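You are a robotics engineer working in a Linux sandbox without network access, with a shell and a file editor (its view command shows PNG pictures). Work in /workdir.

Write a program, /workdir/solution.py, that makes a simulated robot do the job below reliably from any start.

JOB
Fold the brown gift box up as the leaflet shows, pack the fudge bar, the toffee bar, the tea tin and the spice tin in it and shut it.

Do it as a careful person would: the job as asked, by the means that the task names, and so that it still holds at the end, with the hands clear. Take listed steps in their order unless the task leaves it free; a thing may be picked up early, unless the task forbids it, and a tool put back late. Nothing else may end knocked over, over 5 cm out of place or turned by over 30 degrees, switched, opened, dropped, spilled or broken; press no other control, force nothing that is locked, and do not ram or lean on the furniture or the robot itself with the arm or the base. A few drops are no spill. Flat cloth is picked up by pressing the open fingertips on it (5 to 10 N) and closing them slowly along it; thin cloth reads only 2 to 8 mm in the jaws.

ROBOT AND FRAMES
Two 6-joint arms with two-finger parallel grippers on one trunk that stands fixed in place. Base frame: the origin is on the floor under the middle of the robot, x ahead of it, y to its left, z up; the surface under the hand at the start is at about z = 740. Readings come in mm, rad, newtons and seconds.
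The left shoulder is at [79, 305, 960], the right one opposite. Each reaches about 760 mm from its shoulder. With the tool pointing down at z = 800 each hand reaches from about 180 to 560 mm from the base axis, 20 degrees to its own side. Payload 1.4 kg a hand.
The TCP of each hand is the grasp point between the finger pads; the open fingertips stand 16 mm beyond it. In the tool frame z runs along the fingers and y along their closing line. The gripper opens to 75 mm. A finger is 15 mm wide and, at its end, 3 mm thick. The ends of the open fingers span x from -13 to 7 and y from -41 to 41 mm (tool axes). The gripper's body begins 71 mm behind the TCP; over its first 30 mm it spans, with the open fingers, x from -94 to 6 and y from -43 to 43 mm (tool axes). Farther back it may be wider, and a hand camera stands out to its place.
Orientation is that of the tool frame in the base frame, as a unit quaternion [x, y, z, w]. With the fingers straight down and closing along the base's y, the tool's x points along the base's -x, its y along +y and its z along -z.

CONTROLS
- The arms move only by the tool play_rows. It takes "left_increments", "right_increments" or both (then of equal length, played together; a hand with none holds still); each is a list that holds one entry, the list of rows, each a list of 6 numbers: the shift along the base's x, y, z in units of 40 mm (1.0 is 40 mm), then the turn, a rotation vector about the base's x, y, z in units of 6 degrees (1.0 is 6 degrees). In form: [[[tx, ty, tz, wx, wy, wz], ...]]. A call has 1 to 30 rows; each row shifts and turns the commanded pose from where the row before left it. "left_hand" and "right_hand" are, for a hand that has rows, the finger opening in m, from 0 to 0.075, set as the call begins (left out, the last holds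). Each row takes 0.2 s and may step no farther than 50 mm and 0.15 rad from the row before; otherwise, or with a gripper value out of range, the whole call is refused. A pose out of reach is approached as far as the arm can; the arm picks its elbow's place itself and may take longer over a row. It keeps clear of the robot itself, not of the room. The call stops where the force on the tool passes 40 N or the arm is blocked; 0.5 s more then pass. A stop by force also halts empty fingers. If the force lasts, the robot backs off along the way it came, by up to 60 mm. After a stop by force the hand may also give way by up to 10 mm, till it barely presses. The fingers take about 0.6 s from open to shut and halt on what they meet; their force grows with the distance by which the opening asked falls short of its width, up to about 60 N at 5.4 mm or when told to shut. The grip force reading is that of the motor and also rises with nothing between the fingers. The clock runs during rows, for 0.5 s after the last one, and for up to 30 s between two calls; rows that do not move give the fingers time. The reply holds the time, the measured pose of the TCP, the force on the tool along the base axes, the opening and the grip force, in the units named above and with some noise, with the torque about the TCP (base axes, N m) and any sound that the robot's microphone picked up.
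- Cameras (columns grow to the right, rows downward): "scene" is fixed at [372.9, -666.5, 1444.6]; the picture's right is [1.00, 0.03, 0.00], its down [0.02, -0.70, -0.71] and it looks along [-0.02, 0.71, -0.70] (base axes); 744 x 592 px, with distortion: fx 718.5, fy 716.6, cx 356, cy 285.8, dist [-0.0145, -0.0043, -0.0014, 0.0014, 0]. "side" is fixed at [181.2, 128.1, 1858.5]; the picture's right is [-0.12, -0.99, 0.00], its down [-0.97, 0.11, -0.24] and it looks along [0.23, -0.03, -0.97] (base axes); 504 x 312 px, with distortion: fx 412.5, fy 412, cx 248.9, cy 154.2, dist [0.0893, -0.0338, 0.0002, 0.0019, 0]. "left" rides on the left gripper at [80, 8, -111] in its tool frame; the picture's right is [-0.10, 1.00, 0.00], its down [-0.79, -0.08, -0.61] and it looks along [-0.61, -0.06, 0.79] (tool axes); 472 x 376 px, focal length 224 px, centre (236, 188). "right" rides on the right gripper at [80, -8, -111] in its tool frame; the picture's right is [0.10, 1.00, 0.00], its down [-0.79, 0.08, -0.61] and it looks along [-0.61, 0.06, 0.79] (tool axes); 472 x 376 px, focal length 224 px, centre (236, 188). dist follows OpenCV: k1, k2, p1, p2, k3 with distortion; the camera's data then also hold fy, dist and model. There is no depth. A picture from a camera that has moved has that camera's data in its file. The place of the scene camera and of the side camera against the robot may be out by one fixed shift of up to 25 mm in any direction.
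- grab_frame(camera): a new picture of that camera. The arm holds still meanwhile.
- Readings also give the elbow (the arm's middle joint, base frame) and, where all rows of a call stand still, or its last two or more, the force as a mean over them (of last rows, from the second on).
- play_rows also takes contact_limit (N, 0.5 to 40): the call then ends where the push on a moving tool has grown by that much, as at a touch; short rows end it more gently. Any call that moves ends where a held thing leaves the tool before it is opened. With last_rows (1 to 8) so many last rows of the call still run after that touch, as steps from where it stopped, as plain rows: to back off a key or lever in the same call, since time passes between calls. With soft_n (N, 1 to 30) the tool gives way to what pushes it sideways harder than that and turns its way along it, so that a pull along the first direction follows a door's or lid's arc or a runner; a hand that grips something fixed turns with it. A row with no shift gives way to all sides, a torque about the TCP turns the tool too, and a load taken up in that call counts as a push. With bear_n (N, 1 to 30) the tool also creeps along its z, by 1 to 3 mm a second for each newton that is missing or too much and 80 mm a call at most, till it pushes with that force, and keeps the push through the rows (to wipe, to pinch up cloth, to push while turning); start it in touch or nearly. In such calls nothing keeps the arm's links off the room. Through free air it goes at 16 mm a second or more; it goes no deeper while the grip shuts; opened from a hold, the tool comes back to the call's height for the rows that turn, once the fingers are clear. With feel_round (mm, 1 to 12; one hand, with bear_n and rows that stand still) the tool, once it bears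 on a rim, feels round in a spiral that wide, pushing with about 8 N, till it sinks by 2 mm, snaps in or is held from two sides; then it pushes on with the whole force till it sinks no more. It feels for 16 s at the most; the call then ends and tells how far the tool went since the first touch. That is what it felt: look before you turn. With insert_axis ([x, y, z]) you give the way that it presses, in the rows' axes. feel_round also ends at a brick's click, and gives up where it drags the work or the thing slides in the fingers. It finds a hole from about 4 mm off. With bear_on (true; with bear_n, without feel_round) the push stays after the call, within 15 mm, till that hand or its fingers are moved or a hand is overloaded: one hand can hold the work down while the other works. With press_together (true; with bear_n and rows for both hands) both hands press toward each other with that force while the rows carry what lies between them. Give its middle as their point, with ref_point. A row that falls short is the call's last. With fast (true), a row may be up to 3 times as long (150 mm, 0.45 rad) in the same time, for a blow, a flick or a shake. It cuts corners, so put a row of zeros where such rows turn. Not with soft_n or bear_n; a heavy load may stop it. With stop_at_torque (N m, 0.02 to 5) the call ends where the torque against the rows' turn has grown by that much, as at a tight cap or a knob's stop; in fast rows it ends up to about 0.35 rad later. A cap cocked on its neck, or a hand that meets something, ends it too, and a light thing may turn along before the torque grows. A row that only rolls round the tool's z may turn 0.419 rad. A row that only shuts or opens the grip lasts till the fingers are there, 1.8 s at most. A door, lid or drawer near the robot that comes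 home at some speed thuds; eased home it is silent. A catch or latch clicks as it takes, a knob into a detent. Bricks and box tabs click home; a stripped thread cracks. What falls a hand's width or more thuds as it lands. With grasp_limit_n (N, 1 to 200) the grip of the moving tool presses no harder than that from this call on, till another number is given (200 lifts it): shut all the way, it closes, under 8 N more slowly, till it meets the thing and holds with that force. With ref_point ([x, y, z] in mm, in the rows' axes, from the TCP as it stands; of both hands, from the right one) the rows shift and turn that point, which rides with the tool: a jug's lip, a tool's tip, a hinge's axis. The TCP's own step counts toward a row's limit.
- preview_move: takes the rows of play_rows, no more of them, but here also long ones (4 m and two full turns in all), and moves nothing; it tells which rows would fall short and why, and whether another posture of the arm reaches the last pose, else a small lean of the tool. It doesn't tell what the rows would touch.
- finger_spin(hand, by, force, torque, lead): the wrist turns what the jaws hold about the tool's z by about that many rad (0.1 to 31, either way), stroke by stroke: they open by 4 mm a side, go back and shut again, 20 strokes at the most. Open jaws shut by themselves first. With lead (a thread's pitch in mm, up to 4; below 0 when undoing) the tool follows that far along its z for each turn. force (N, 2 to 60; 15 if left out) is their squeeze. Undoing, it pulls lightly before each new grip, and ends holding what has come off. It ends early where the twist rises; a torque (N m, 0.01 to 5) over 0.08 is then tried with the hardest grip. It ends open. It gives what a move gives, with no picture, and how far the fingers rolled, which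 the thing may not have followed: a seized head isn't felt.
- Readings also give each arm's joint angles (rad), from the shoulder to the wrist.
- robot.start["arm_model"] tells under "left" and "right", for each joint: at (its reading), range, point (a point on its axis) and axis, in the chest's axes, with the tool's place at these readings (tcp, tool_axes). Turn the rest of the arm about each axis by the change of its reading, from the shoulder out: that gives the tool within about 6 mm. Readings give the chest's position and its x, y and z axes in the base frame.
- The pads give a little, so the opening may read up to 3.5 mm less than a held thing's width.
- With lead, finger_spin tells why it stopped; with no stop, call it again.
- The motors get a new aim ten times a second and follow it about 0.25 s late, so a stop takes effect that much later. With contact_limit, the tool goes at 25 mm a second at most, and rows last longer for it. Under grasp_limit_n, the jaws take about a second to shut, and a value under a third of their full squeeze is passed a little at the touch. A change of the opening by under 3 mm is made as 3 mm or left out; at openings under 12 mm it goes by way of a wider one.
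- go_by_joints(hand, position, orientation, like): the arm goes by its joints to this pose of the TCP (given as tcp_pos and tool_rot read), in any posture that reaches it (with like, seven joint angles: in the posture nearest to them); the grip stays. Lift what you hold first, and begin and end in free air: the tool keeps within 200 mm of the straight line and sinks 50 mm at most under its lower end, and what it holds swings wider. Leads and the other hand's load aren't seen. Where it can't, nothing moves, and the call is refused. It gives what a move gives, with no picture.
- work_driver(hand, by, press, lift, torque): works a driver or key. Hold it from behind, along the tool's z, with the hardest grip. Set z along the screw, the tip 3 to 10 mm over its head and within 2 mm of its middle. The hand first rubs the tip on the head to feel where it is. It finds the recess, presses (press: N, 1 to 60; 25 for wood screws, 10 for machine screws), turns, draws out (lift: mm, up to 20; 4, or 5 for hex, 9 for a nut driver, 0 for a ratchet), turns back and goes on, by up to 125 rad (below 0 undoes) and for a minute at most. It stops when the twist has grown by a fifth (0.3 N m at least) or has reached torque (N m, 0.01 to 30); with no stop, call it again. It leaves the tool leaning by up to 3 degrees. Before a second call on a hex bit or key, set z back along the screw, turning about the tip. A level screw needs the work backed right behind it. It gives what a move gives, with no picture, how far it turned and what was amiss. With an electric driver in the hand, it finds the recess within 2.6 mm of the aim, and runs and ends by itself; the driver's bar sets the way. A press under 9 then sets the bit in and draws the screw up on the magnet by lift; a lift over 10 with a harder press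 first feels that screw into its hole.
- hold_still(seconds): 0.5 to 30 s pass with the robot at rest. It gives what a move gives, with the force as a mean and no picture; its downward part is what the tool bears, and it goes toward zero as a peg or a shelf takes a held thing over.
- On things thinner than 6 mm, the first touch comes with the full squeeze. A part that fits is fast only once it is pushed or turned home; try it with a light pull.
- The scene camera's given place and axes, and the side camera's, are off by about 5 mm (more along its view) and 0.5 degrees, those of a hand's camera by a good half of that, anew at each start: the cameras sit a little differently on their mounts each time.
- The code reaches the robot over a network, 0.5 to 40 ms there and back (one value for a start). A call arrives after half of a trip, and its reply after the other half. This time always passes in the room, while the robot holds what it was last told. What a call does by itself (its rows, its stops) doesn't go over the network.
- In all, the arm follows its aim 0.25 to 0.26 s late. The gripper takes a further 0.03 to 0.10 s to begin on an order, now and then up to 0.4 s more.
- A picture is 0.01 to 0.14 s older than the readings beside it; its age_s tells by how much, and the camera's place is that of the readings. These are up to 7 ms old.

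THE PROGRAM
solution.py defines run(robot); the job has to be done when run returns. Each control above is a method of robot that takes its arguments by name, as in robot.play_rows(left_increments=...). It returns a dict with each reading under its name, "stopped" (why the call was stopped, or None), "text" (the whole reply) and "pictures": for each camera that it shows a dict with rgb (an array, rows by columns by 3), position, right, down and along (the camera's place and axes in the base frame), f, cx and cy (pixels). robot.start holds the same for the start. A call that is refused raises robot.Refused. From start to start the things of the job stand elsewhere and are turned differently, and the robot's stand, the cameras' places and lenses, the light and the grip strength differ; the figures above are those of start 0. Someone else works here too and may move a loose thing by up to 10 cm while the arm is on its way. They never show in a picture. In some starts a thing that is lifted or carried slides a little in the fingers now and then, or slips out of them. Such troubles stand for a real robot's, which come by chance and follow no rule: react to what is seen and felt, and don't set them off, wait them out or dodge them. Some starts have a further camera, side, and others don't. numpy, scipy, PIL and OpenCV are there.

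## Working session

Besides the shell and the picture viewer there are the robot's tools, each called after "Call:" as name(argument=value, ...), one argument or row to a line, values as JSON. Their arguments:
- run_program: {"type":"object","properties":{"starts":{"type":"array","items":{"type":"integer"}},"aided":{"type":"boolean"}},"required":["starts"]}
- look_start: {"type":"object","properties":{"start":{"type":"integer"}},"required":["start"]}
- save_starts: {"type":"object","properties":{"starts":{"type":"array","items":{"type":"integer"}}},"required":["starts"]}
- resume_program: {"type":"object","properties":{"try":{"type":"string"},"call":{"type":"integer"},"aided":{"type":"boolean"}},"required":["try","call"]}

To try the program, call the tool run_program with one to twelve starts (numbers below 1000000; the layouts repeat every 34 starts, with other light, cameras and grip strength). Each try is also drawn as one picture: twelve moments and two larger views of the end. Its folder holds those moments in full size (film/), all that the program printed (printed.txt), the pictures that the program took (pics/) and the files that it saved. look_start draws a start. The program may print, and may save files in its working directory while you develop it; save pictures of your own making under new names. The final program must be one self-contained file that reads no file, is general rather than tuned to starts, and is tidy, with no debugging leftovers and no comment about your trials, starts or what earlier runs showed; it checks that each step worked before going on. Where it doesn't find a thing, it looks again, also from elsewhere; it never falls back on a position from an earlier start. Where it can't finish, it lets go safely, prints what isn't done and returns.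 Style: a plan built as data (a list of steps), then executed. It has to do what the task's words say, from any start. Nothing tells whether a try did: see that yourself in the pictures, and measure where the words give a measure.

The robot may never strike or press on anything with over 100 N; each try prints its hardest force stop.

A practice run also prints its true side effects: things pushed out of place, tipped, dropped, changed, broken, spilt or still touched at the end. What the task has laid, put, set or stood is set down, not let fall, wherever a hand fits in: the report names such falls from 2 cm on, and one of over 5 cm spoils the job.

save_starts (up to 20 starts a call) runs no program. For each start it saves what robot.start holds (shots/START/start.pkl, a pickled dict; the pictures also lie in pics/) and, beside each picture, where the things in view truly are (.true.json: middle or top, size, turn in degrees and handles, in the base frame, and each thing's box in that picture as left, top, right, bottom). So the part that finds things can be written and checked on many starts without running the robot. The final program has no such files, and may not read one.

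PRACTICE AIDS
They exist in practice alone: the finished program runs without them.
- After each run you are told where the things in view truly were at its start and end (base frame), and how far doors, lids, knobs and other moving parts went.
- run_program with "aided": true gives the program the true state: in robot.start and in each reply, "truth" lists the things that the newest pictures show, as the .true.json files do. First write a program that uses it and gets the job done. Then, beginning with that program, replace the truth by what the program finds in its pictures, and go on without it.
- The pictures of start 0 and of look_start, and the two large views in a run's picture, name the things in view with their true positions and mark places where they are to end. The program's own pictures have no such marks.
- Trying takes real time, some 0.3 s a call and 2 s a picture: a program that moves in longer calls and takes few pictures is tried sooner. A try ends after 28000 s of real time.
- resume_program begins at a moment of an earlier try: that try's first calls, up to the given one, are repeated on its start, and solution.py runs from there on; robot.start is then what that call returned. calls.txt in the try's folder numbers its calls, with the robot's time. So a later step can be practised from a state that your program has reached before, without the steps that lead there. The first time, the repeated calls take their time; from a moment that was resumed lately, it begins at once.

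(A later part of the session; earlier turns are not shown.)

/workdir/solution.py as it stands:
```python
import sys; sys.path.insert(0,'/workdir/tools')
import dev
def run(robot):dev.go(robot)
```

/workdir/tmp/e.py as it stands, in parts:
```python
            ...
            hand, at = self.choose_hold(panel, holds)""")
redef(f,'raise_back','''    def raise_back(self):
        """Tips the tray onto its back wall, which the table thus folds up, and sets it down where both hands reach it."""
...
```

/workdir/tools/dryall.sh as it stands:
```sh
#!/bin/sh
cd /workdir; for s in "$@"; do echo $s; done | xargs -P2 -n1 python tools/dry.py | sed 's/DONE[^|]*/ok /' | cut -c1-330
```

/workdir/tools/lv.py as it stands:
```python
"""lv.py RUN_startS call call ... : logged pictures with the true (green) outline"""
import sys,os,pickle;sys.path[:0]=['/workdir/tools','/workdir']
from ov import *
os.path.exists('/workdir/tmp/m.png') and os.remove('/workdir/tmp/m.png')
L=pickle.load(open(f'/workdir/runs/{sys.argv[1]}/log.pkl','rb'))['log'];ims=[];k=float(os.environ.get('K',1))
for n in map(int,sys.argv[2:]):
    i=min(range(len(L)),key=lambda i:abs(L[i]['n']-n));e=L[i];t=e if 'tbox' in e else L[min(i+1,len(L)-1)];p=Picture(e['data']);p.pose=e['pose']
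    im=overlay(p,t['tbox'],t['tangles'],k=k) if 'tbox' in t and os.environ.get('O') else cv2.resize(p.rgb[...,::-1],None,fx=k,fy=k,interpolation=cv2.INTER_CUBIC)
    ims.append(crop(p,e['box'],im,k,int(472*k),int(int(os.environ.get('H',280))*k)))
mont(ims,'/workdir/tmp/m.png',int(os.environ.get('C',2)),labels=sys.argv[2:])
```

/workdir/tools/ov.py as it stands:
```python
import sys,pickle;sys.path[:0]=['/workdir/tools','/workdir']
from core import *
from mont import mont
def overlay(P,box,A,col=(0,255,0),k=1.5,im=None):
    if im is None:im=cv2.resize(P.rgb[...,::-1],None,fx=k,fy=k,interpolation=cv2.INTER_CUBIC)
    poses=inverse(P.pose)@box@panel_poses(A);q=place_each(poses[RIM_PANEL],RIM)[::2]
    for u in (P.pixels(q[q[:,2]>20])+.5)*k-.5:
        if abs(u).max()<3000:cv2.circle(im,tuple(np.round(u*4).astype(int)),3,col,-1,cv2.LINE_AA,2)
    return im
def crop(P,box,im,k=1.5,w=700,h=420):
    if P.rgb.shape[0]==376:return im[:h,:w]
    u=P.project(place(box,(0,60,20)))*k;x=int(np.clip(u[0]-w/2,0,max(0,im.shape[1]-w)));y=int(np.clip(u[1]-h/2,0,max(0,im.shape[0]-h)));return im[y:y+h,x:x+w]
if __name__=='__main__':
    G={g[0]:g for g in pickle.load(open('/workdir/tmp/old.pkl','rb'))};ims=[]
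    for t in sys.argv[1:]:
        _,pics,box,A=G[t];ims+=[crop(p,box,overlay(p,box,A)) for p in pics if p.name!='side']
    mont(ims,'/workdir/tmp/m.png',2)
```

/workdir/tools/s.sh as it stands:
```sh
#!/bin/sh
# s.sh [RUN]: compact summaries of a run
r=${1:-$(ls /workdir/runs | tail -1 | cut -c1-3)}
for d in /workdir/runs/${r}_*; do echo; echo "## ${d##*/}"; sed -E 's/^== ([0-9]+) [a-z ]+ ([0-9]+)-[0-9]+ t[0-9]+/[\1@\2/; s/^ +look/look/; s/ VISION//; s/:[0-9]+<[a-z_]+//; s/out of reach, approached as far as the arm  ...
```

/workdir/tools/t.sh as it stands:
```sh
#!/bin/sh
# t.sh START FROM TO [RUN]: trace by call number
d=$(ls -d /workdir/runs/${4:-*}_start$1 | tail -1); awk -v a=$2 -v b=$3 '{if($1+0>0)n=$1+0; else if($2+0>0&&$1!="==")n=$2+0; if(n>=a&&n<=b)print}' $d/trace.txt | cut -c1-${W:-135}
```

```bash
cd /workdir; grep -n "raise_back" tools/dry.py | cut -c1-200; sed -i "s/'raise_back'/'grip_tray'/" tools/dry.py; export OMP_NUM_THREADS=1; sh tools/dryall.sh 15 21 | tail
```

```text
21 | !! 329 fold the back wall up: the near side is not between the fingers | !! 341 fold the back wall up: the near side is not between the fingers | !! 353 fold the back wall up: the near side is not between the fingers | !! 365 fold the back wall up: the near side is not between the fingers | 566
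15 | !! 331 fold the back wall up: the near side is not between the fingers | !! 343 fold the back wall up: the near side is not between the fingers | !! 355 fold the back wall up: the near side is not between the fingers | !! 367 fold the back wall up: the near side is not between the fingers | 575
```

```bash
cd /workdir; grep -n "pinch" tools/dry.py | cut -c1-300; sed -i "s/raise_ba/grip_tra/" tools/dry.py; export OMP_NUM_THREADS=1; sh tools/dryall.sh 15 21 | tail
```

```text
21:            g=kw.get('grasp_limit_n');s.st[h+'_width']=kw[h+'_hand']*1000 or (66 if g<13 else (61 if sys._getframe(3).f_locals['grip'].spin%180==90 and 'bar' in sys._getframe(3).f_locals['name'] else 47) if g<30 else 2.2 if dev.caller()[:5] in('pinch','raise') else 8*(dev.caller()[:4]=='seat'))
15 | !! 331 fold the back wall up: the near side is not between the fingers | !! 343 fold the back wall up: the near side is not between the fingers | !! 355 fold the back wall up: the near side is not between the fingers | !! 367 fold the back wall up: the near side is not between the fingers | 575
21 | !! 329 fold the back wall up: the near side is not between the fingers | !! 341 fold the back wall up: the near side is not between the fingers | !! 353 fold the back wall up: the near side is not between the fingers | !! 365 fold the back wall up: the near side is not between the fingers | 566
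```

```bash
cd /workdir; sed -i "s/'pinch','raise'/'pinch','grip_'/" tools/dry.py; export OMP_NUM_THREADS=1; sh tools/dryall.sh 15 | tail
```

```text
15 | ok | 678
```

Call:
run_program(
  starts=[49,55,38,60,62,51],
  aided=true,
)

```text
start 49: the program ran to its end; ended at 997 s after 667 calls; force stops 0; side effects: none; picture: runs/051_start49/film.png
truly, at the start (base frame, mm): brown gift box middle [549.0, 63.0, 741.0], turned 25.0 degrees; fudge bar middle [437.0, 422.0, 751.0], turned -3.0 degrees; brown gift box inside top [548.0, 65.0, 743.0], turned 25.0 degrees; toffee bar middle [390.0, -151.0, 751.0], turned 124.0 degrees; tea tin middle [615.0, 491.0, 751.0], turned -5.0 degrees; spice tin middle [478.0, -276.0, 751.0], turned -26.0 degrees; brown gift box left lid wing middle [372.0, 211.0, 741.0], turned to 0.0 degrees (shut 90.0, open 0.0); brown gift box left back ear middle [406.0, 113.0, 741.0], turned to 0.0 degrees (shut 90.0, open 0.0); brown gift box lid middle [464.0, 249.0, 741.0], turned to 0.0 degrees (shut 90.0, open 0.0); brown gift box lid flap middle [424.0, 336.0, 741.0], turned to 0.0 degrees (shut 90.0, open 0.0); brown gift box back wall middle [505.0, 159.0, 741.0], turned to -0.0 degrees (shut 90.0, open 0.0); brown gift box left side middle [449.0, 18.0, 741.0], turned to -0.0 degrees (shut 90.0, open 0.0); brown gift box right lid wing middle [553.0, 293.0, 741.0], turned to 0.0 degrees (shut 90.0, open 0.0); brown gift box right back ear middle [605.0, 204.0, 741.0], turned to 0.0 degrees (shut 90.0, open 0.0); brown gift box left front ear middle [493.0, -78.0, 741.0], turned to -0.0 degrees (shut 90.0, open 0.0); brown gift box right side middle [648.0, 109.0, 741.0], turned to -0.0 degrees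 (shut 90.0, open 0.0)
truly, at the end (base frame, mm): brown gift box middle [387.0, -31.0, 741.0], turned 0.0 degrees; fudge bar middle [421.0, 0.0, 754.0], turned -91.0 degrees; brown gift box inside top [387.0, -29.0, 743.0], turned 0.0 degrees; toffee bar middle [350.0, -61.0, 754.0], turned 90.0 degrees; tea tin middle [351.0, 9.0, 754.0], turned -114.0 degrees; spice tin middle [423.0, -67.0, 754.0], turned 80.0 degrees; brown gift box wall top middle [387.0, -107.0, 793.0], turned to 89.7 degrees (shut 90.0, open 0.0); brown gift box left front ear middle [333.0, -107.0, 767.0], turned to 89.6 degrees (shut 90.0, open 0.0); brown gift box front wall middle [387.0, -110.0, 767.0], turned to 89.4 degrees (shut 90.0, open 0.0); brown gift box lid flap middle [387.0, -99.0, 773.0], turned to 87.7 degrees (shut 90.0, open 0.0); brown gift box inner wall middle [387.0, -103.0, 767.0], turned to 89.5 degrees (shut 90.0, open 0.0); brown gift box right front ear middle [442.0, -107.0, 767.0], turned to 89.6 degrees (shut 90.0, open 0.0); brown gift box left back ear middle [332.0, 45.0, 767.0], turned to 89.5 degrees (shut 90.0, open 0.0); brown gift box back wall middle [387.0, 49.0, 767.0], turned to 87.5 degrees (shut 90.0, open 0.0); brown gift box lid middle [387.0, -24.0, 793.0], turned to 91.9 degrees (shut 90.0, open 0.0); brown gift box left lid wing middle [308.0, -27.0, 774.0], turned to 91.0 degrees (shut 90.0, open 0.0)
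truly, parts that move: brown gift box left lid wing turns from 90 (shut) to 0 (open) degrees: 0 at the start, 0 to 172 on the way, 91 at the end; brown gift box left back ear turns from 90 (shut) to 0 (open) degrees: 0 at the start, -77.4 to 167.8 on the way, 89.5 at the end; brown gift box lid turns from 90 (shut) to 0 (open) degrees: 0 at the start, -1.7 to 92.1 on the way, 91.9 at the end; brown gift box lid flap turns from 90 (shut) to 0 (open) degrees: 0 at the start, 0 to 134.2 on the way, 87.7 at the end; brown gift box back wall turns from 90 (shut) to 0 (open) degrees: -0 at the start, -1.8 to 90.5 on the way, 87.5 at the end; brown gift box left side turns from 90 (shut) to 0 (open) degrees: -0 at the start, -0 to 160.9 on the way, 90.6 at the end; brown gift box right lid wing turns from 90 (shut) to 0 (open) degrees: 0 at the start, 0 to 172 on the way, 92.7 at the end; brown gift box right back ear turns from 90 (shut) to 0 (open) degrees: 0 at the start, -77.5 to 165.1 on the way, 89.4 at the end

start 55: the program ran to its end; ended at 1009 s after 657 calls; force stops 4, the hardest at 60 N; side effects: none; picture: runs/051_start55/film.png
truly, at the start (base frame, mm): brown gift box middle [532.0, 31.0, 741.0], turned 156.0 degrees; fudge bar middle [437.0, 340.0, 751.0], turned 154.0 degrees; brown gift box inside top [532.0, 30.0, 743.0], turned 156.0 degrees; toffee bar middle [411.0, -438.0, 751.0], turned -11.0 degrees; tea tin middle [367.0, 173.0, 751.0], turned -14.0 degrees; spice tin middle [700.0, -419.0, 751.0], turned 41.0 degrees; brown gift box right side middle [432.0, 75.0, 741.0], turned to -0.0 degrees (shut 90.0, open 0.0); brown gift box right lid wing middle [359.0, -119.0, 741.0], turned to 0.0 degrees (shut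 90.0, open 0.0); brown gift box right front ear middle [474.0, 171.0, 741.0], turned to -0.0 degrees (shut 90.0, open 0.0); brown gift box right back ear middle [390.0, -20.0, 741.0], turned to 0.0 degrees (shut 90.0, open 0.0); brown gift box lid flap middle [412.0, -243.0, 741.0], turned to 0.0 degrees (shut 90.0, open 0.0); brown gift box lid middle [451.0, -156.0, 741.0], turned to 0.0 degrees (shut 90.0, open 0.0); brown gift box front wall middle [575.0, 127.0, 741.0], turned to -0.0 degrees (shut 90.0, open 0.0); brown gift box back wall middle [490.0, -65.0, 741.0], turned to -0.0 degrees (shut 90.0, open 0.0); brown gift box wall top middle [586.0, 154.0, 741.0], turned to -0.0 degrees (shut 90.0, open 0.0); brown gift box left lid wing middle [540.0, -199.0, 741.0], turned to 0.0 degrees (shut 90.0, open 0.0)
truly, at the end (base frame, mm): brown gift box middle [379.0, 27.0, 741.0], turned -180.0 degrees; fudge bar middle [340.0, 60.0, 754.0], turned 90.0 degrees; brown gift box inside top [379.0, 25.0, 743.0], turned -180.0 degrees; toffee bar middle [412.0, -3.0, 754.0], turned 91.0 degrees; spice tin middle [341.0, -17.0, 754.0], turned 127.0 degrees; brown gift box wall top middle [379.0, 103.0, 793.0], turned to 88.8 degrees (shut 90.0, open 0.0); brown gift box front wall middle [379.0, 106.0, 767.0], turned to 89.4 degrees (shut 90.0, open 0.0); brown gift box lid flap middle [379.0, 95.0, 774.0], turned to 88.0 degrees (shut 90.0, open 0.0); brown gift box inner wall middle [379.0, 99.0, 768.0], turned to 90.4 degrees (shut 90.0, open 0.0); brown gift box left front ear middle [434.0, 103.0, 767.0], turned to 89.6 degrees (shut 90.0, open 0.0); brown gift box right back ear middle [325.0, -49.0, 767.0], turned to 89.5 degrees (shut 90.0, open 0.0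); brown gift box back wall middle [380.0, -53.0, 767.0], turned to 87.4 degrees (shut 90.0, open 0.0); brown gift box left back ear middle [435.0, -48.0, 767.0], turned to 89.4 degrees (shut 90.0, open 0.0); brown gift box lid middle [379.0, 20.0, 794.0], turned to 91.6 degrees (shut 90.0, open 0.0); brown gift box right lid wing middle [301.0, 23.0, 774.0], turned to 92.2 degrees (shut 90.0, open 0.0); brown gift box right side middle [296.0, 26.0, 767.0], turned to 90.7 degrees (shut 90.0, open 0.0)
truly, parts that move: brown gift box right side turns from 90 (shut) to 0 (open) degrees: -0 at the start, -0 to 160.2 on the way, 90.7 at the end; brown gift box right lid wing turns from 90 (shut) to 0 (open) degrees: 0 at the start, 0 to 172 on the way, 92.2 at the end; brown gift box right front ear turns from 90 (shut) to 0 (open) degrees: -0 at the start, -75.3 to 170.7 on the way, 89.6 at the end; brown gift box right back ear turns from 90 (shut) to 0 (open) degrees: 0 at the start, -75.3 to 169.4 on the way, 89.5 at the end; brown gift box lid flap turns from 90 (shut) to 0 (open) degrees: 0 at the start, 0 to 134.9 on the way, 88 at the end; brown gift box lid turns from 90 (shut) to 0 (open) degrees: 0 at the start, -0.4 to 92.1 on the way, 91.6 at the end; brown gift box front wall turns from 90 (shut) to 0 (open) degrees: -0 at the start, -0 to 90.5 on the way, 89.4 at the end; brown gift box back wall turns from 90 (shut) to 0 (open) degrees: -0 at the start, -1.9 to 90.5 on the way, 87.4 at the end

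start 38: the program ran to its end; ended at 1001 s after 681 calls; force stops 0; side effects: none; picture: runs/051_start38/film.png
truly, at the start (base frame, mm): brown gift box middle [339.0, 127.0, 741.0], turned 154.0 degrees; fudge bar middle [376.0, 493.0, 751.0], turned 108.0 degrees; brown gift box inside top [338.0, 125.0, 743.0], turned 154.0 degrees; toffee bar middle [472.0, -189.0, 751.0], turned 7.0 degrees; tea tin middle [523.0, 450.0, 751.0], turned 14.0 degrees; spice tin middle [418.0, -327.0, 751.0], turned 161.0 degrees; brown gift box inner wall middle [409.0, 273.0, 741.0], turned to 0.0 degrees (shut 90.0, open 0.0); brown gift box wall top middle [396.0, 247.0, 741.0], turned to -0.0 degrees (shut 90.0, open 0.0); brown gift box front wall middle [384.0, 221.0, 741.0], turned to -0.0 degrees (shut 90.0, open 0.0); brown gift box right front ear middle [285.0, 269.0, 741.0], turned to -0.0 degrees (shut 90.0, open 0.0); brown gift box lid middle [250.0, -58.0, 741.0], turned to 0.0 degrees (shut 90.0, open 0.0); brown gift box back wall middle [293.0, 32.0, 741.0], turned to -0.0 degrees (shut 90.0, open 0.0); brown gift box left lid wing middle [338.0, -103.0, 741.0], turned to 0.0 degrees (shut 90.0, open 0.0); brown gift box right lid wing middle [160.0, -18.0, 741.0], turned to 0.0 degrees (shut 90.0, open 0.0); brown gift box lid flap middle [209.0, -143.0, 741.0], turned to 0.0 degrees (shut 90.0, open 0.0); brown gift box left back ear middle [392.0, -15.0, 741.0], turned to 0.0 degrees (shut 90.0, open 0.0)
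truly, at the end (base frame, mm): brown gift box middle [382.0, 27.0, 741.0], turned 180.0 degrees; fudge bar middle [345.0, 59.0, 754.0], turned -90.0 degrees; brown gift box inside top [382.0, 26.0, 743.0], turned 180.0 degrees; tea tin middle [416.0, 63.0, 754.0], turned -91.0 degrees; brown gift box wall top middle [382.0, 104.0, 793.0], turned to 89.1 degrees (shut 90.0, open 0.0); brown gift box right front ear middle [327.0, 104.0, 767.0], turned to 89.6 degrees (shut 90.0, open 0.0); brown gift box front wall middle [382.0, 107.0, 767.0], turned to 89.4 degrees (shut 90.0, open 0.0); brown gift box inner wall middle [382.0, 100.0, 767.0], turned to 90.1 degrees (shut 90.0, open 0.0); brown gift box lid flap middle [382.0, 95.0, 773.0], turned to 87.8 degrees (shut 90.0, open 0.0); brown gift box left front ear middle [437.0, 103.0, 767.0], turned to 89.6 degrees (shut 90.0, open 0.0); brown gift box right back ear middle [325.0, -48.0, 767.0], turned to 89.4 degrees (shut 90.0, open 0.0); brown gift box back wall middle [381.0, -53.0, 767.0], turned to 87.5 degrees (shut 90.0, open 0.0); brown gift box lid middle [381.0, 20.0, 793.0], turned to 91.8 degrees (shut 90.0, open 0.0); brown gift box left back ear middle [436.0, -49.0, 767.0], turned to 89.5 degrees (shut 90.0, open 0.0); brown gift box right lid wing middle [303.0, 24.0, 774.0], turned to 92.7 degrees (shut 90.0, open 0.0); brown gift box right side middle [297.0, 28.0, 767.0], turned to 89.8 degrees (shut 90.0, open 0.0)
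truly, parts that move: brown gift box inner wall turns from 90 (shut) to 0 (open) degrees: 0 at the start, 0 to 109 on the way, 90.1 at the end; brown gift box wall top turns from 90 (shut) to 0 (open) degrees: -0 at the start, -0.1 to 97.6 on the way, 89.1 at the end; brown gift box front wall turns from 90 (shut) to 0 (open) degrees: -0 at the start, -0 to 90.5 on the way, 89.4 at the end; brown gift box right front ear turns from 90 (shut) to 0 (open) degrees: -0 at the start, -76.6 to 169.2 on the way, 89.6 at the end; brown gift box lid turns from 90 (shut) to 0 (open) degrees: 0 at the start, -1.1 to 92.1 on the way, 91.8 at the end; brown gift box back wall turns from 90 (shut) to 0 (open) degrees: -0 at the start, -1.7 to 90.5 on the way, 87.5 at the end; brown gift box left lid wing turns from 90 (shut) to 0 (open) degrees: 0 at the start, 0 to 172 on the way, 93.5 at the end; brown gift box right lid wing turns from 90 (shut) to 0 (open) degrees: 0 at the start, 0 to 172 on the way, 92.7 at the end

start 60: the program ran to its end; ended at 281 s after 184 calls; force stops 2, the hardest at 40 N; side effects: none; picture: runs/051_start60/film.png
truly, at the start (base frame, mm): brown gift box middle [348.0, -187.0, 741.0], turned 35.0 degrees; fudge bar middle [336.0, 348.0, 751.0], turned -2.0 degrees; brown gift box inside top [347.0, -186.0, 743.0], turned 35.0 degrees; toffee bar middle [555.0, -441.0, 751.0], turned 8.0 degrees; tea tin middle [432.0, 145.0, 751.0], turned 105.0 degrees; spice tin middle [475.0, -520.0, 751.0], turned 162.0 degrees; brown gift box left front ear middle [318.0, -336.0, 741.0], turned to -0.0 degrees (shut 90.0, open 0.0); brown gift box right lid wing middle [310.0, 40.0, 741.0], turned to 0.0 degrees (shut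 90.0, open 0.0); brown gift box lid flap middle [176.0, 58.0, 741.0], turned to 0.0 degrees (shut 90.0, open 0.0); brown gift box inner wall middle [441.0, -320.0, 741.0], turned to -0.0 degrees (shut 90.0, open 0.0); brown gift box left side middle [258.0, -250.0, 741.0], turned to 0.0 degrees (shut 90.0, open 0.0); brown gift box wall top middle [424.0, -297.0, 741.0], turned to -0.0 degrees (shut 90.0, open 0.0); brown gift box front wall middle [408.0, -273.0, 741.0], turned to -0.0 degrees (shut 90.0, open 0.0)
truly, at the end (base frame, mm): brown gift box middle [379.0, -101.0, 742.0], turned 0.0 degrees; fudge bar middle [336.0, 348.0, 751.0], turned -2.0 degrees; brown gift box inside top [379.0, -100.0, 743.0], turned 0.0 degrees; toffee bar middle [555.0, -441.0, 751.0], turned 8.0 degrees; tea tin middle [447.0, 406.0, 751.0], turned 143.0 degrees; spice tin middle [475.0, -520.0, 751.0], turned 162.0 degrees; brown gift box inner wall middle [380.0, -264.0, 742.0], turned to -0.1 degrees (shut 90.0, open 0.0); brown gift box left front ear middle [283.0, -207.0, 764.0], turned to -0.2 degrees (shut 90.0, open 0.0); brown gift box wall top middle [380.0, -235.0, 742.0], turned to -0.0 degrees (shut 90.0, open 0.0); brown gift box front wall middle [379.0, -206.0, 742.0], turned to 0.5 degrees (shut 90.0, open 0.0); brown gift box lid flap middle [379.0, 198.0, 742.0], turned to -0.0 degrees (shut 90.0, open 0.0); brown gift box right front ear middle [489.0, -206.0, 742.0], turned to 0.9 degrees (shut 90.0, open 0.0); brown gift box left side middle [283.0, -102.0, 764.0], turned to 59.9 degrees (shut 90.0, open 0.0); brown gift box left lid wing middle [280.0, 106.0, 742.0], turned to 0.0 degrees (shut 90.0, open 0.0); brown gift box lid middle [379.0,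 103.0, 742.0], turned to 0.0 degrees (shut 90.0, open 0.0); brown gift box right lid wing middle [478.0, 106.0, 742.0], turned to 0.6 degrees (shut 90.0, open 0.0)
truly, parts that move: brown gift box left front ear turns from 90 (shut) to 0 (open) degrees: -0 at the start, -0.2 to -0 on the way, -0.2 at the end; brown gift box right lid wing turns from 90 (shut) to 0 (open) degrees: 0 at the start, 0 to 0.6 on the way, 0.6 at the end; brown gift box lid flap turns from 90 (shut) to 0 (open) degrees: 0 at the start, 0 to 0 on the way, -0 at the end; brown gift box inner wall turns from 90 (shut) to 0 (open) degrees: -0 at the start, -0.1 to -0 on the way, -0.1 at the end; brown gift box left side turns from 90 (shut) to 0 (open) degrees: 0 at the start, 0 to 118 on the way, 59.9 at the end; brown gift box wall top turns from 90 (shut) to 0 (open) degrees: -0 at the start, -0.1 to -0 on the way, -0 at the end; brown gift box front wall turns from 90 (shut) to 0 (open) degrees: -0 at the start, -0 to 2.1 on the way, 0.5 at the end; brown gift box lid turns from 90 (shut) to 0 (open) degrees: -0 at the start, -0 to -0 on the way, 0 at the end

start 62: the program ran to its end; ended at 967 s after 620 calls; force stops 1, the hardest at 40 N; side effects: none; picture: runs/051_start62/film.png
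truly, at the start (base frame, mm): brown gift box middle [527.0, -128.0, 741.0], turned -13.0 degrees; fudge bar middle [509.0, 274.0, 751.0], turned -136.0 degrees; brown gift box inside top [527.0, -126.0, 743.0], turned -13.0 degrees; toffee bar middle [545.0, -390.0, 751.0], turned 142.0 degrees; tea tin middle [387.0, 255.0, 751.0], turned 56.0 degrees; spice tin middle [543.0, -512.0, 751.0], turned 59.0 degrees; brown gift box left front ear middle [396.0, -205.0, 741.0], turned to -0.0 degrees (shut 90.0, open 0.0); brown gift box left side middle [420.0, -103.0, 741.0], turned to -0.0 degrees (shut 90.0, open 0.0); brown gift box wall top middle [496.0, -258.0, 741.0], turned to -0.0 degrees (shut 90.0, open 0.0); brown gift box front wall middle [503.0, -230.0, 741.0], turned to -0.0 degrees (shut 90.0, open 0.0); brown gift box inner wall middle [489.0, -286.0, 741.0], turned to -0.0 degrees (shut 90.0, open 0.0); brown gift box left back ear middle [444.0, -1.0, 741.0], turned to 0.0 degrees (shut 90.0, open 0.0); brown gift box left lid wing middle [478.0, 97.0, 741.0], turned to 0.0 degrees (shut 90.0, open 0.0); brown gift box right front ear middle [609.0, -255.0, 741.0], turned to -0.0 degrees (shut 90.0, open 0.0); brown gift box back wall middle [551.0, -26.0, 741.0], turned to -0.0 degrees (shut 90.0, open 0.0); brown gift box right side middle [634.0, -153.0, 741.0], turned to -0.0 degrees (shut 90.0, open 0.0)
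truly, at the end (base frame, mm): brown gift box middle [380.0, -26.0, 741.0], turned 0.0 degrees; fudge bar middle [416.0, 6.0, 754.0], turned 89.0 degrees; brown gift box inside top [380.0, -25.0, 743.0], turned 0.0 degrees; toffee bar middle [340.0, -57.0, 754.0], turned -91.0 degrees; tea tin middle [344.0, 16.0, 754.0], turned -32.0 degrees; spice tin middle [412.0, -66.0, 754.0], turned 167.0 degrees; brown gift box wall top middle [380.0, -102.0, 793.0], turned to 89.3 degrees (shut 90.0, open 0.0); brown gift box left front ear middle [326.0, -102.0, 766.0], turned to 89.6 degrees (shut 90.0, open 0.0); brown gift box front wall middle [380.0, -106.0, 767.0], turned to 89.4 degrees (shut 90.0, open 0.0); brown gift box inner wall middle [380.0, -99.0, 767.0], turned to 90.0 degrees (shut 90.0, open 0.0); brown gift box lid flap middle [380.0, -94.0, 765.0], turned to 84.7 degrees (shut 90.0, open 0.0); brown gift box right front ear middle [435.0, -103.0, 767.0], turned to 89.6 degrees (shut 90.0, open 0.0); brown gift box left back ear middle [326.0, 50.0, 766.0], turned to 89.5 degrees (shut 90.0, open 0.0); brown gift box back wall middle [381.0, 54.0, 767.0], turned to 87.7 degrees (shut 90.0, open 0.0); brown gift box right back ear middle [436.0, 49.0, 767.0], turned to 89.5 degrees (shut 90.0, open 0.0); brown gift box lid middle [380.0, -19.0, 789.0], turned to 94.8 degrees (shut 90.0, open 0.0)
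truly, parts that move: brown gift box left front ear turns from 90 (shut) to 0 (open) degrees: -0 at the start, -75.7 to 167.2 on the way, 89.6 at the end; brown gift box left side turns from 90 (shut) to 0 (open) degrees: -0 at the start, -0 to 160.3 on the way, 91.4 at the end; brown gift box wall top turns from 90 (shut) to 0 (open) degrees: -0 at the start, -0 to 98.3 on the way, 89.3 at the end; brown gift box front wall turns from 90 (shut) to 0 (open) degrees: -0 at the start, -0 to 90.5 on the way, 89.4 at the end; brown gift box inner wall turns from 90 (shut) to 0 (open) degrees: -0 at the start, -0 to 112.1 on the way, 90 at the end; brown gift box left back ear turns from 90 (shut) to 0 (open) degrees: 0 at the start, -75.6 to 168 on the way, 89.5 at the end; brown gift box left lid wing turns from 90 (shut) to 0 (open) degrees: 0 at the start, 0 to 172 on the way, 93 at the end; brown gift box right front ear turns from 90 (shut) to 0 (open) degrees: -0 at the start, -72.7 to 167.4 on the way, 89.6 at the end

start 51: the program ran to its end; ended at 912 s after 592 calls; force stops 0; side effects: none; picture: runs/051_start51/film.png
truly, at the start (base frame, mm): brown gift box middle [385.0, 202.0, 741.0], turned 150.0 degrees; fudge bar middle [375.0, 422.0, 751.0], turned -123.0 degrees; brown gift box inside top [384.0, 200.0, 743.0], turned 150.0 degrees; toffee bar middle [291.0, -214.0, 751.0], turned 79.0 degrees; tea tin middle [279.0, 452.0, 751.0], turned -119.0 degrees; spice tin middle [353.0, -451.0, 751.0], turned 105.0 degrees; brown gift box lid flap middle [234.0, -56.0, 741.0], turned to 0.0 degrees (shut 90.0, open 0.0); brown gift box lid middle [282.0, 26.0, 741.0], turned to -0.0 degrees (shut 90.0, open 0.0); brown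 gift box left lid wing middle [366.0, -27.0, 741.0], turned to 0.0 degrees (shut 90.0, open 0.0); brown gift box right lid wing middle [195.0, 73.0, 741.0], turned to 0.0 degrees (shut 90.0, open 0.0); brown gift box back wall middle [332.0, 111.0, 741.0], turned to -0.0 degrees (shut 90.0, open 0.0); brown gift box left back ear middle [427.0, 56.0, 741.0], turned to 0.0 degrees (shut 90.0, open 0.0); brown gift box right side middle [290.0, 257.0, 741.0], turned to 0.0 degrees (shut 90.0, open 0.0); brown gift box right back ear middle [238.0, 167.0, 741.0], turned to 0.0 degrees (shut 90.0, open 0.0); brown gift box right front ear middle [344.0, 348.0, 741.0], turned to -0.0 degrees (shut 90.0, open 0.0); brown gift box front wall middle [438.0, 292.0, 741.0], turned to -0.0 degrees (shut 90.0, open 0.0)
truly, at the end (base frame, mm): brown gift box middle [385.0, 23.0, 741.0], turned -180.0 degrees; fudge bar middle [348.0, 52.0, 754.0], turned 90.0 degrees; tea tin middle [419.0, 59.0, 754.0], turned 96.0 degrees; spice tin middle [349.0, -19.0, 754.0], turned -144.0 degrees; brown gift box wall top middle [385.0, 99.0, 792.0], turned to 91.2 degrees (shut 90.0, open 0.0); brown gift box right front ear middle [330.0, 98.0, 766.0], turned to 89.6 degrees (shut 90.0, open 0.0); brown gift box front wall middle [385.0, 102.0, 767.0], turned to 89.4 degrees (shut 90.0, open 0.0); brown gift box inner wall middle [385.0, 95.0, 767.0], turned to 88.0 degrees (shut 90.0, open 0.0); brown gift box lid flap middle [385.0, 90.0, 773.0], turned to 87.7 degrees (shut 90.0, open 0.0); brown gift box left front ear middle [439.0, 99.0, 767.0], turned to 89.6 degrees (shut 90.0, open 0.0); brown gift box right back ear middle [330.0, -54.0, 766.0], turned to 89.5 degrees (shut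 90.0, open 0.0); brown gift box back wall middle [385.0, -58.0, 767.0], turned to 87.5 degrees (shut 90.0, open 0.0); brown gift box left back ear middle [441.0, -53.0, 767.0], turned to 89.4 degrees (shut 90.0, open 0.0); brown gift box lid middle [385.0, 15.0, 793.0], turned to 91.9 degrees (shut 90.0, open 0.0); brown gift box right lid wing middle [306.0, 19.0, 774.0], turned to 93.4 degrees (shut 90.0, open 0.0); brown gift box right side middle [301.0, 22.0, 767.0], turned to 91.1 degrees (shut 90.0, open 0.0)
truly, parts that move: brown gift box lid flap turns from 90 (shut) to 0 (open) degrees: 0 at the start, 0 to 131.9 on the way, 87.7 at the end; brown gift box lid turns from 90 (shut) to 0 (open) degrees: -0 at the start, -0.8 to 92.6 on the way, 91.9 at the end; brown gift box left lid wing turns from 90 (shut) to 0 (open) degrees: 0 at the start, 0 to 172 on the way, 91.7 at the end; brown gift box right lid wing turns from 90 (shut) to 0 (open) degrees: 0 at the start, 0 to 172 on the way, 93.4 at the end; brown gift box back wall turns from 90 (shut) to 0 (open) degrees: -0 at the start, -1.8 to 90.5 on the way, 87.5 at the end; brown gift box left back ear turns from 90 (shut) to 0 (open) degrees: 0 at the start, -74.2 to 163.1 on the way, 89.4 at the end; brown gift box right side turns from 90 (shut) to 0 (open) degrees: 0 at the start, 0 to 160.9 on the way, 91.1 at the end; brown gift box right back ear turns from 90 (shut) to 0 (open) degrees: 0 at the start, -77.7 to 171.7 on the way, 89.5 at the end
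```

```bash
cd /workdir
sed -i 's/\[\\1@\\2\/;/[\\1@\\2\/; s\/ err \/ \/; s\/stopped in row.*the force on the tool passed\/FORCE\/; s\/stopped in row.*the held thing left\/LEFT\/; s\/^(\\[(5|6|8|9|11|12|15)@[0-9]+).*\/\\1\/;/' tools/s.sh; W=100 sh tools/s.sh
```

```text
## 051_start38
22 circle_b:703 r e-106,-36,-5 F1,5,3 w75  right hand  row 6 (row 6: the arm would meet the robot's |!! 24 find the box: the right hand was held up|gauge 0,1,1 mirror -1.0 0,0,0,2,0,0 -1,0,0,2,-1,2|[0@0|[1@64|[2@70|[3@86 ns:60|look 217 check:957 0,-2,-1 fs 25/72|!! 217 fold the far side up: the far side does not stay up|look 246 check:957 0,-1,-1 fs 22/72|!! 246 fold the far side up: the far side does not stay up|[4@181 fs:75|look 285 approach 4,-1,-1|[5@276|321 sweep_ea:1030 l e6,1,12 F-7,0,2 w0  the left forearm leant on something, up to 8 N|[6@311|look 346 approach 5,-3,-1|[7@336 ns:72 nbe:86 fs:72 fbe:87|[8@362|[9@378|410 seat_tab:1105 l e2,3,-7 F0,-2,18 w10 wt:81 iw:99 heard: click, click|look 418 inspect 1,-1,-1 FW 88/90 wt 90/81 iw 90/98|[10@394 FW:89 wt:89 iw:90 nfe:90|[11@422|[12@460|[13@497 flap:69|[14@534 nw:93 fw:94|[15@584|[16@599|[17@612|[18@624|[19@638|[20@650 BW:88 lid:92 flap:88 nbe:89 fbe:90|DONE fw:94|
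## 051_start49
gauge -2,1,0 mirror 1.0 0,0,0,1,1,-4 0,0,0,0,1,0|[0@0|[1@36|!! 55 make room: the toffee bar is not between the fingers|[2@38|look 118 check:957 6,0,0 ns 11/12|look 163 check:957 8,-3,1 ns 51/54|[3@92 ns:54|look 168 approach 4,-1,1|look 185 approach 4,-2,1|look 203 approach 4,-1,1|look 236 check:957 4,-2,1 fs 14/19|look 251 check:957 4,-1,1 fs 72/72|[4@164 fs:72|look 255 inspect 3,-4,1 fs 73/72 ns 55/53|look 261 approach 7,-1,1|look 272 approach 4,-1,1|[5@252|look 290 inspect 3,-3,1 fs 90/89 ns 88/87 ffe -37/-38 nfe -38/-37|[6@287|look 316 inspect 4,-1,1 fs 86/82 ns 72/74 fbe -36/-38 nbe -38/-37|look 322 approach 5,-2,1|[7@312 nbe:86 fs:73 fbe:85|look 342 approach 4,-1,1|look 353 inspect 4,0,0 fs 91/90|[8@338|look 369 inspect 4,2,1 FW 23/26|[9@354|386 seat_tab:1105 r e2,-6,-6 F2,3,19 w10 wt:80 iw:100 heard: click, click|look 394 inspect 4,-1,1 FW 94/90 wt 90/80 iw 90/99|[10@370 FW:89 wt:89 iw:90 nfe:90|[11@398|look 460 approach 4,0,1|look 472 check:957 4,-2,1 fw 57/61|[12@436|look 476 approach 4,-2,1|[13@473 flap:69|look 513 inspect 4,-1,0 fw 60/60 nw 61/60|look 519 approach 4,-2,0|[14@510 nw:91 fw:94|[15@542|[16@557|575 carry:1280 r e33,-164,2 F1,0,0 w19 spi:(456,-279,751,0) LEFT the tool; the commanded pose is now|!! 577 pack the spice tin: the right hand was held up|[17@569|[18@599|[19@612|[20@635 BW:88 lid:92 flap:88 nbe:90 fbe:89|DONE|
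## 051_start51
gauge 0,0,0 mirror -1.0 0,0,0,2,1,-2 0,0,0,-3,-1,-1|[0@0|[1@37|[2@39|!! 85 fold the near side up: the near side is out of reach|[3@64 ns:60|[4@148 fs:72|[5@185|[6@220|[7@245 ns:76 nbe:88 fs:73 fbe:83|[8@271|[9@287|319 seat_tab:1105 l e0,5,-7 F2,-3,18 w11  heard: click, click|look 327 inspect 1,-1,0 FW 89/90 wt 90/80 iw 90/99|[10@303 FW:89 wt:91 iw:88 nfe:90 ffe:90|look 353 check:957 2,-1,0 nw 24/30|[11@331|look 372 approach 4,-1,0|[12@369|[13@406 flap:68|!! 452 square the wings: the box does not look as it should|[14@443 nw:94 fw:92|look 500 approach -2,4,1|[15@496|[16@511|[17@524|[18@536|[19@549|[20@561 BW:88 lid:92 flap:88 fbe:89|DONE nw:93|
## 051_start55
gauge 1,-1,0 mirror -1.0 0,0,0,5,0,-2 0,-1,0,0,0,-5|[0@0|[1@37|[2@41|87 pry:862 l e-2,3,7 F8,-4,2 w59 B:(484,64,-14,0) ns:16 FORCE its limit at 43 N (the readings are fr|!! 89 fold the near side up: the left hand was held up|look 114 check:957 10,-6,0 ns 19/21|[3@66 ns:55|[4@131 fs:72|look 178 approach 4,3,0|[5@169|look 212 approach 7,-3,0|[6@203|[7@228 nbe:87 fs:72 fbe:86|[8@254|[9@270|302 seat_tab:1105 l e2,4,-7 F1,-3,17 w10 wt:81 iw:100 heard: click, click|303 seat_tab:1108 l e-2,11,-6 F-5,0,2 w19  FORCE its limit at 40 N (the readings are from after the |!! 305 lock the front wall: the left hand was held up|look 316 inspect 3,4,0 FW 55/90 wt 7/80 iw -1/99|look 319 inspect 2,3,0 FW 54/90 wt 6/80 iw 0/99|341 seat_tab:1108 l e-2,16,-4 F2,-1,1 w32  FORCE its limit at 58 N (the readings are from after the |!! 343 lock the front wall: the left hand was held up|look 354 inspect 1,4,-1 FW 54/90 wt 9/78 iw 4/101|look 357 inspect 2,-9,-1 FW 55/90 wt 11/78 iw 8/101|369 seat_tab:1101 l e-6,23,-7 F-3,1,2 w23  FORCE its limit at 60 N (the readings are from after the |!! 371 lock the front wall: the left hand was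 held up|look 382 inspect 2,1,0 FW 89/90 wt 90/78 iw 90/102|look 385 inspect 2,2,-1 FW 88/90 wt 90/78 iw 90/102|[10@286 FW:89 wt:89 iw:90|[11@389|[12@427|[13@464 flap:70|[14@501 nw:93 fw:93|[15@550|[16@565|[17@578|[18@601|[19@614|[20@626 BW:87 lid:92 flap:88 fbe:89|DONE|
## 051_start60
gauge -2,1,0 mirror 1.0 0,0,0,2,0,2 0,1,0,-3,2,2|[0@0|[1@36|[2@38|75 pry:862 r e-6,-7,6 F0,0,1 w62  FORCE its limit at 40 N (the readings are from after the stop); th|!! 77 fold the near side up: the right hand was held up|96 pry:862 r e-12,-9,3 F-1,-1,2 w56 B:(393,-77,44,0) ns:8 FORCE its limit at 40 N (the readings are |!! 98 fold the near side up: the right hand was held up|look 153 check:957 0,0,0 ns 22/60|!! 153 fold the near side up: the near side does not stay up|look 178 check:957 1,0,0 ns 31/60|!! 178 fold the near side up: the near side does not stay up|[3@51 ns:60|
## 051_start62
gauge -1,-1,0 mirror 1.0 1,0,-1,5,1,-1 0,-1,0,2,0,3|[0@0|[1@37|[2@39|look 84 check:957 5,0,0 ns 14/13|[3@63 ns:61|[4@115 fs:72|[5@168|[6@202|look 237 approach 12,0,3|[7@227 ns:75 nbe:86 fs:71 fbe:89|[8@253|[9@269|303 seat_tab:1105 r e2,-6,-7 F0,3,19 w10 wt:80 iw:100 heard: click, click|look 311 inspect 2,-1,0 FW 94/90 wt 90/80 iw 90/99|[10@285 FW:89 wt:89 iw:90 nfe:90 ffe:90|[11@315|[12@353|[13@390 flap:70|[14@427 nw:93 fw:93|[15@459|[16@474|[17@486|[18@498|[19@511|look 539 swing_li:1163 6,0,1 lid 61/60|look 553 inspect 0,0,1 BW 52/88 lid 48/92|!! 553 shut the lid: the lid does not stay shut|look 574 swing_li:1163 3,1,0 lid 49/95|!! 575 shut the lid: a wing does not go in|look 588 inspect 0,4,1 BW 92/88 lid 91/95|591 swing_li:1156 l e1,-2,57 F3,-1,2 w70  FORCE its limit at 40 N (the readings are from after the s|!! 593 shut the lid: the left hand was held up|look 614 swing_li:1163 1,1,0 lid 65/95|!! 614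 shut the lid: the box does not look as it should|[20@527 BW:88 lid:95 flap:85|
```

```bash
cd /workdir; H=220 python tools/lv.py 051_start55 315 316 && cp tmp/m.png tmp/m1.png; H=220 python tools/lv.py 051_start62 552 553 && python -c "
import cv2,numpy as np
cv2.imwrite('tmp/m.png',np.vstack([cv2.imread('tmp/m1.png'),cv2.imread('tmp/m.png')]))"
```

```text
(no output)
```

View /workdir/tmp/m.png

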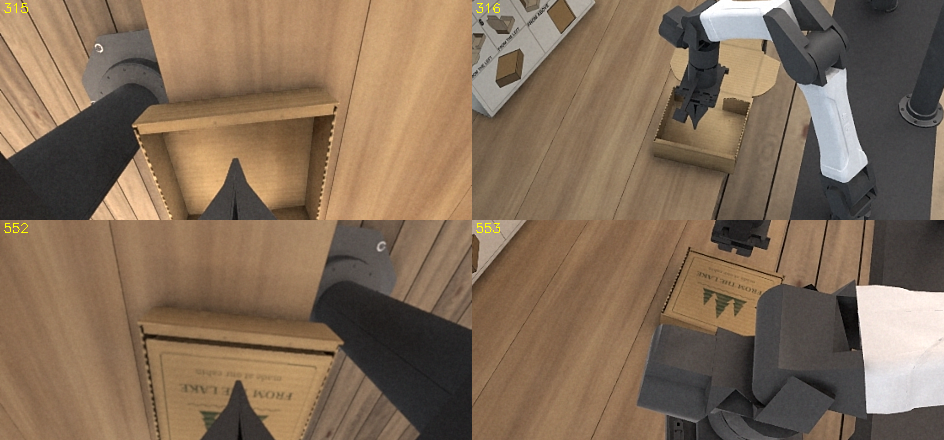

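```bash
cd /workdir; sh tools/t.sh 60 52 135 | grep -v -E "let_go|park|spot" | cut -c1-110 | sed -E 's/:[0-9]+<\w+//; s/approach/ap/; s/pry:8//' | tr '\n' '|'; echo; echo; sh tools/t.sh 55 67 90 | grep -v -E "let_go|park|spot" | cut -c1-110 | sed -E 's/:[0-9]+<\w+//; s/approach/ap/; s/pry:8//' | tr '\n' '|'; echo; echo;  sh tools/t.sh 38 87 165 | grep -v -E "let_go|park|spot" | cut -c1-110 | sed -E 's/:[0-9]+<\w+//; s/approach/ap/; s/pry:8//' | tr '\n' '|'
```

```text
53 draw_nea:904 r e-2,-1,-1 F1,-1,2 w0 |54 draw_nea:905 r e0,-1,-3 F-1,0,-2 w0 B:(375,-136,42,0)|55 draw_nea:908 r e5,1,3 F2,3,0 w0 |   look 57 draw_nea:909 err 1,0,0|58 draw_nea:904 r e-3,-1,-2 F-3,-3,2 w0 |59 draw_nea:905 r e0,-2,-3 F1,0,-2 w0 B:(390,-82,44,0)|60 draw_nea:908 r e0,0,-1 F4,4,0 w0 |   look 62 draw_nea:909 err 0,1,0|63 ap r e-1,-2,-3 F0,0,1 w75 |   look 65 ap err 3,-2,0|66 53 r e1,0,-2 F1,2,2 w75 |67 54 r e1,1,1 F-1,2,8 w74 |68 57 r e0,-1,1 F0,2,27 w74 |69 58 r e-1,0,2 F-7,-4,27 w68 |70 62 r e-4,-1,3 F-6,-5,22 w67 ns:15|71 62 r e-5,-2,4 F-5,-5,21 w66 ns:26|72 63 r e-1,-2,3 F1,0,18 w70 ns:7|73 57 r e0,-1,3 F-2,1,22 w74 |74 58 r e0,1,3 F-6,-5,25 w66 ns:10|75 62 r e-6,-7,6 F0,0,1 w62  stopped in row 3 (right hand): the force on the tool passed its limit at 40 |!! 77 fold the near side up: the right hand was held up|85 inspect r e-2,1,1 F-4,-2,0 w0 |   look 87 inspect err 2,-2,0 ns 8/8|88 ap r e1,-1,1 F1,2,2 w75 |   look 90 ap err 2,-2,0|91 53 r e-1,-1,-2 F0,0,3 w75 |92 54 r e-2,2,1 F-1,1,8 w75 |93 57 r e-2,1,2 F0,1,27 w75 |94 58 r e-2,2,3 F-6,-5,24 w66 |95 62 r e-5,0,3 F-5,-4,21 w60 ns:22|96 62 r e-12,-9,3 F-1,-1,2 w56 B:(393,-77,44,0) ns:8 stopped in row 3 (right hand): the force on the tool|!! 98 fold the near side up: the right hand was held up|106 inspect r e-2,0,1 F-4,-2,0 w0 |   look 108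 inspect err 2,-2,0 ns 8/8|109 ap r e0,-4,2 F0,1,2 w75 |   look 111 ap err 2,-2,0|112 53 r e0,-3,-1 F-2,0,2 w75 |113 54 r e-1,0,1 F-2,0,8 w75 |114 57 r e-2,-2,-1 F0,2,27 w75 |115 58 r e0,1,3 F-7,-6,26 w66 |116 62 r e-4,-2,3 F-3,-3,23 w63 ns:23|117 62 r e-6,-3,3 F-3,-4,21 w60 ns:33|118 62 r e-9,-3,2 F-6,-4,20 w48 B:(397,-70,45,0)|119 63 r e-10,-6,4 F-1,-1,19 w70 ns:14|120 64 r e-5,-3,1 F4,3,-2 w74 |121 check:956 r e-1,0,-3 F-6,-5,1 w74 |   look 123 check:957 err 2,-1,0 ns 12/13|124 ap r e-1,0,-2 F0,0,1 w74 |   look 126 ap err 0,1,0|127 53 r e-2,-1,-2 F1,-1,2 w74 |128 54 r e-1,0,0 F-2,0,7 w74 |129 57 r e-1,-2,2 F-1,3,25 w74 |130 58 r e-1,1,3 F-6,-4,26 w66 |131 62 r e-4,-2,3 F-2,-2,22 w60 ns:28|132 62 r e-9,-5,3 F-4,-4,20 w54 B:(399,-66,46,0) ns:36|133 62 r e-12,-7,5 F-3,-5,21 w51 ns:44|134 63 r e-9,-7,4 F0,2,19 w69 ns:17|135 64 r e-3,-2,2 F2,2,-1 w75 |

67 draw_nea:904 l e-2,-4,1 F1,-1,2 w0 |68 draw_nea:905 l e-3,-1,-3 F-1,0,-2 w0 B:(479,65,-14,0)|69 draw_nea:908 l e1,-1,-1 F-1,-1,-1 w0 |   look 71 draw_nea:909 err -1,1,0|72 ap l e-1,-1,-1 F-2,3,1 w75 |   look 74 ap err 0,1,-1|75 53 l e-2,0,0 F0,1,1 w75 |76 54 l e1,2,-1 F2,0,2 w75 |77 57 l e2,-2,-2 F0,0,22 w75 |78 58 l e0,2,-1 F-7,3,21 w67 |79 62 l e-3,5,-1 F-8,3,20 w66 ns:14|80 62 l e-5,5,0 F-7,3,20 w65 ns:25|81 63 l e-1,2,1 F4,-3,18 w69 ns:7|82 57 l e1,-1,-1 F2,-1,19 w75 |83 58 l e0,2,-1 F-8,2,20 w65 |84 62 l e-4,4,-1 F-8,2,19 w65 ns:16|85 62 l e-5,5,0 F-8,2,20 w64 ns:26|86 62 l e-6,6,2 F-5,1,20 w62 ns:37|87 62 l e-2,3,7 F8,-4,2 w59 B:(484,64,-14,0) ns:16 stopped in row 3 (left hand): the force on the tool pa|!! 89 fold the near side up: the left hand was held up|

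88 draw_nea:904 l e-1,1,0 F1,0,2 w0 |89 draw_nea:905 l e-1,0,-3 F-1,0,-2 w0 B:(379,101,-23,0)|90 draw_nea:908 l e0,0,0 F4,-1,1 w0 |   look 92 draw_nea:909 err 0,0,-1|93 draw_nea:904 l e-1,2,-1 F-1,-1,2 w0 |94 draw_nea:905 l e-3,0,-3 F1,-2,-3 w0 B:(399,92,-19,0)|95 draw_nea:908 l e-1,1,0 F3,-2,-1 w0 |   look 97 draw_nea:909 err -1,0,0|98 ap l e-3,0,-1 F0,1,2 w75 |   look 100 ap err 0,1,0|101 53 l e-2,-1,-2 F0,0,2 w75 |102 54 l e-2,1,1 F2,0,4 w75 |103 57 l e-2,0,0 F-1,0,23 w75 |104 58 l e-2,2,0 F-7,2,22 w65 |105 62 l e-6,4,1 F-10,1,21 w64 ns:15|106 62 l e-8,5,3 F-7,2,19 w62 ns:25|107 63 l e-5,2,2 F2,-1,17 w69 ns:7|108 57 l e-3,-1,2 F0,-1,20 w74 |109 58 l e-2,1,1 F-4,1,23 w63 |110 62 l e-8,4,2 F-8,1,20 w63 ns:16|111 62 l e-2,1,0 F-3,0,18 w44 ns:8|112 63 l e-8,1,2 F-1,0,18 w69 |113 64 l e-3,1,1 F3,0,0 w75 |114 check:956 l e1,0,1 F-4,2,1 w75 |   look 116 check:957 err 1,2,0 ns 6/8|117 ap l e-2,3,-1 F2,1,1 w75 |   look 119 ap err 0,2,0|120 53 l e-3,1,-1 F-2,1,2 w75 |121 54 l e-2,2,1 F1,0,3 w75 |122 57 l e-2,0,-1 F-1,1,23 w75 |123 58 l e-2,2,0 F-6,3,22 w64 |124 62 l e-6,4,1 F-9,2,20 w63 ns:23|125 62 l e-8,5,2 F-6,2,20 w61 ns:33|126 63 l e-5,2,2 F1,-1,17 w70 ns:11|127 57 l e-2,-1,2 F0,1,20 w75 |128 58 l e-2,0,1 F-4,1,20 w63 |129 62 l e-9,4,1 F-7,2,19 w57 ns:22|130 62 l e-13,6,3 F-3,3,18 w53 ns:31|131 62 l e-17,8,5 F-7,3,20 w50 B:(401,89,-20,0) ns:35|132 63 l e-14,5,5 F3,-1,18 w69 ns:13|133 64 l e-8,4,2 F2,-2,-1 w75 |134 check:956 l e0,-1,0 F-6,3,-1 w75 |   look 136 check:957 err 0,2,0 ns 12/13|137 ap l e0,0,-2 F0,0,2 w75 |   look 139 ap err 0,2,0|140 53 l e-1,0,-1 F0,1,2 w75 |141 54 l e-1,1,1 F0,0,5 w75 |142 57 l e1,-1,0 F-2,1,22 w75 |143 58 l e0,1,1 F-8,2,23 w65 |144 62 l e-5,2,1 F-6,1,19 w60 ns:27|145 62 l e-10,4,2 F-5,1,19 w54 B:(403,86,-20,0) ns:35|146 62 l e-14,6,4 F-7,1,19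 w47 ns:38|147 63 l e-14,6,4 F1,-1,16 w69 ns:15|148 64 l e-7,5,2 F2,-1,0 w75 B:(406,84,-20,0)|149 check:956 l e-2,0,1 F-7,2,0 w75 |   look 151 check:957 err -1,3,-1 ns 11/14|152 ap l e-3,1,0 F1,1,2 w75 |   look 154 ap err -1,1,-1|155 53 l e-2,1,-1 F0,1,4 w75 |156 54 l e-2,2,1 F0,-2,4 w75 |157 57 l e-1,-1,0 F-1,0,22 w75 |158 58 l e0,0,1 F-8,4,22 w63 |159 62 l e-6,3,1 F-4,2,18 w57 ns:29|160 62 l e-12,5,2 F-3,-1,17 w47 B:(409,81,-21,0) ns:33|161 63 l e-13,4,3 F2,0,17 w69 ns:16|162 64 l e-7,4,2 F3,-2,-2 w75 |163 check:956 l e-1,1,0 F-6,3,-2 w75 |   look 165 check:957 err 0,2,0 ns 13/15|
```

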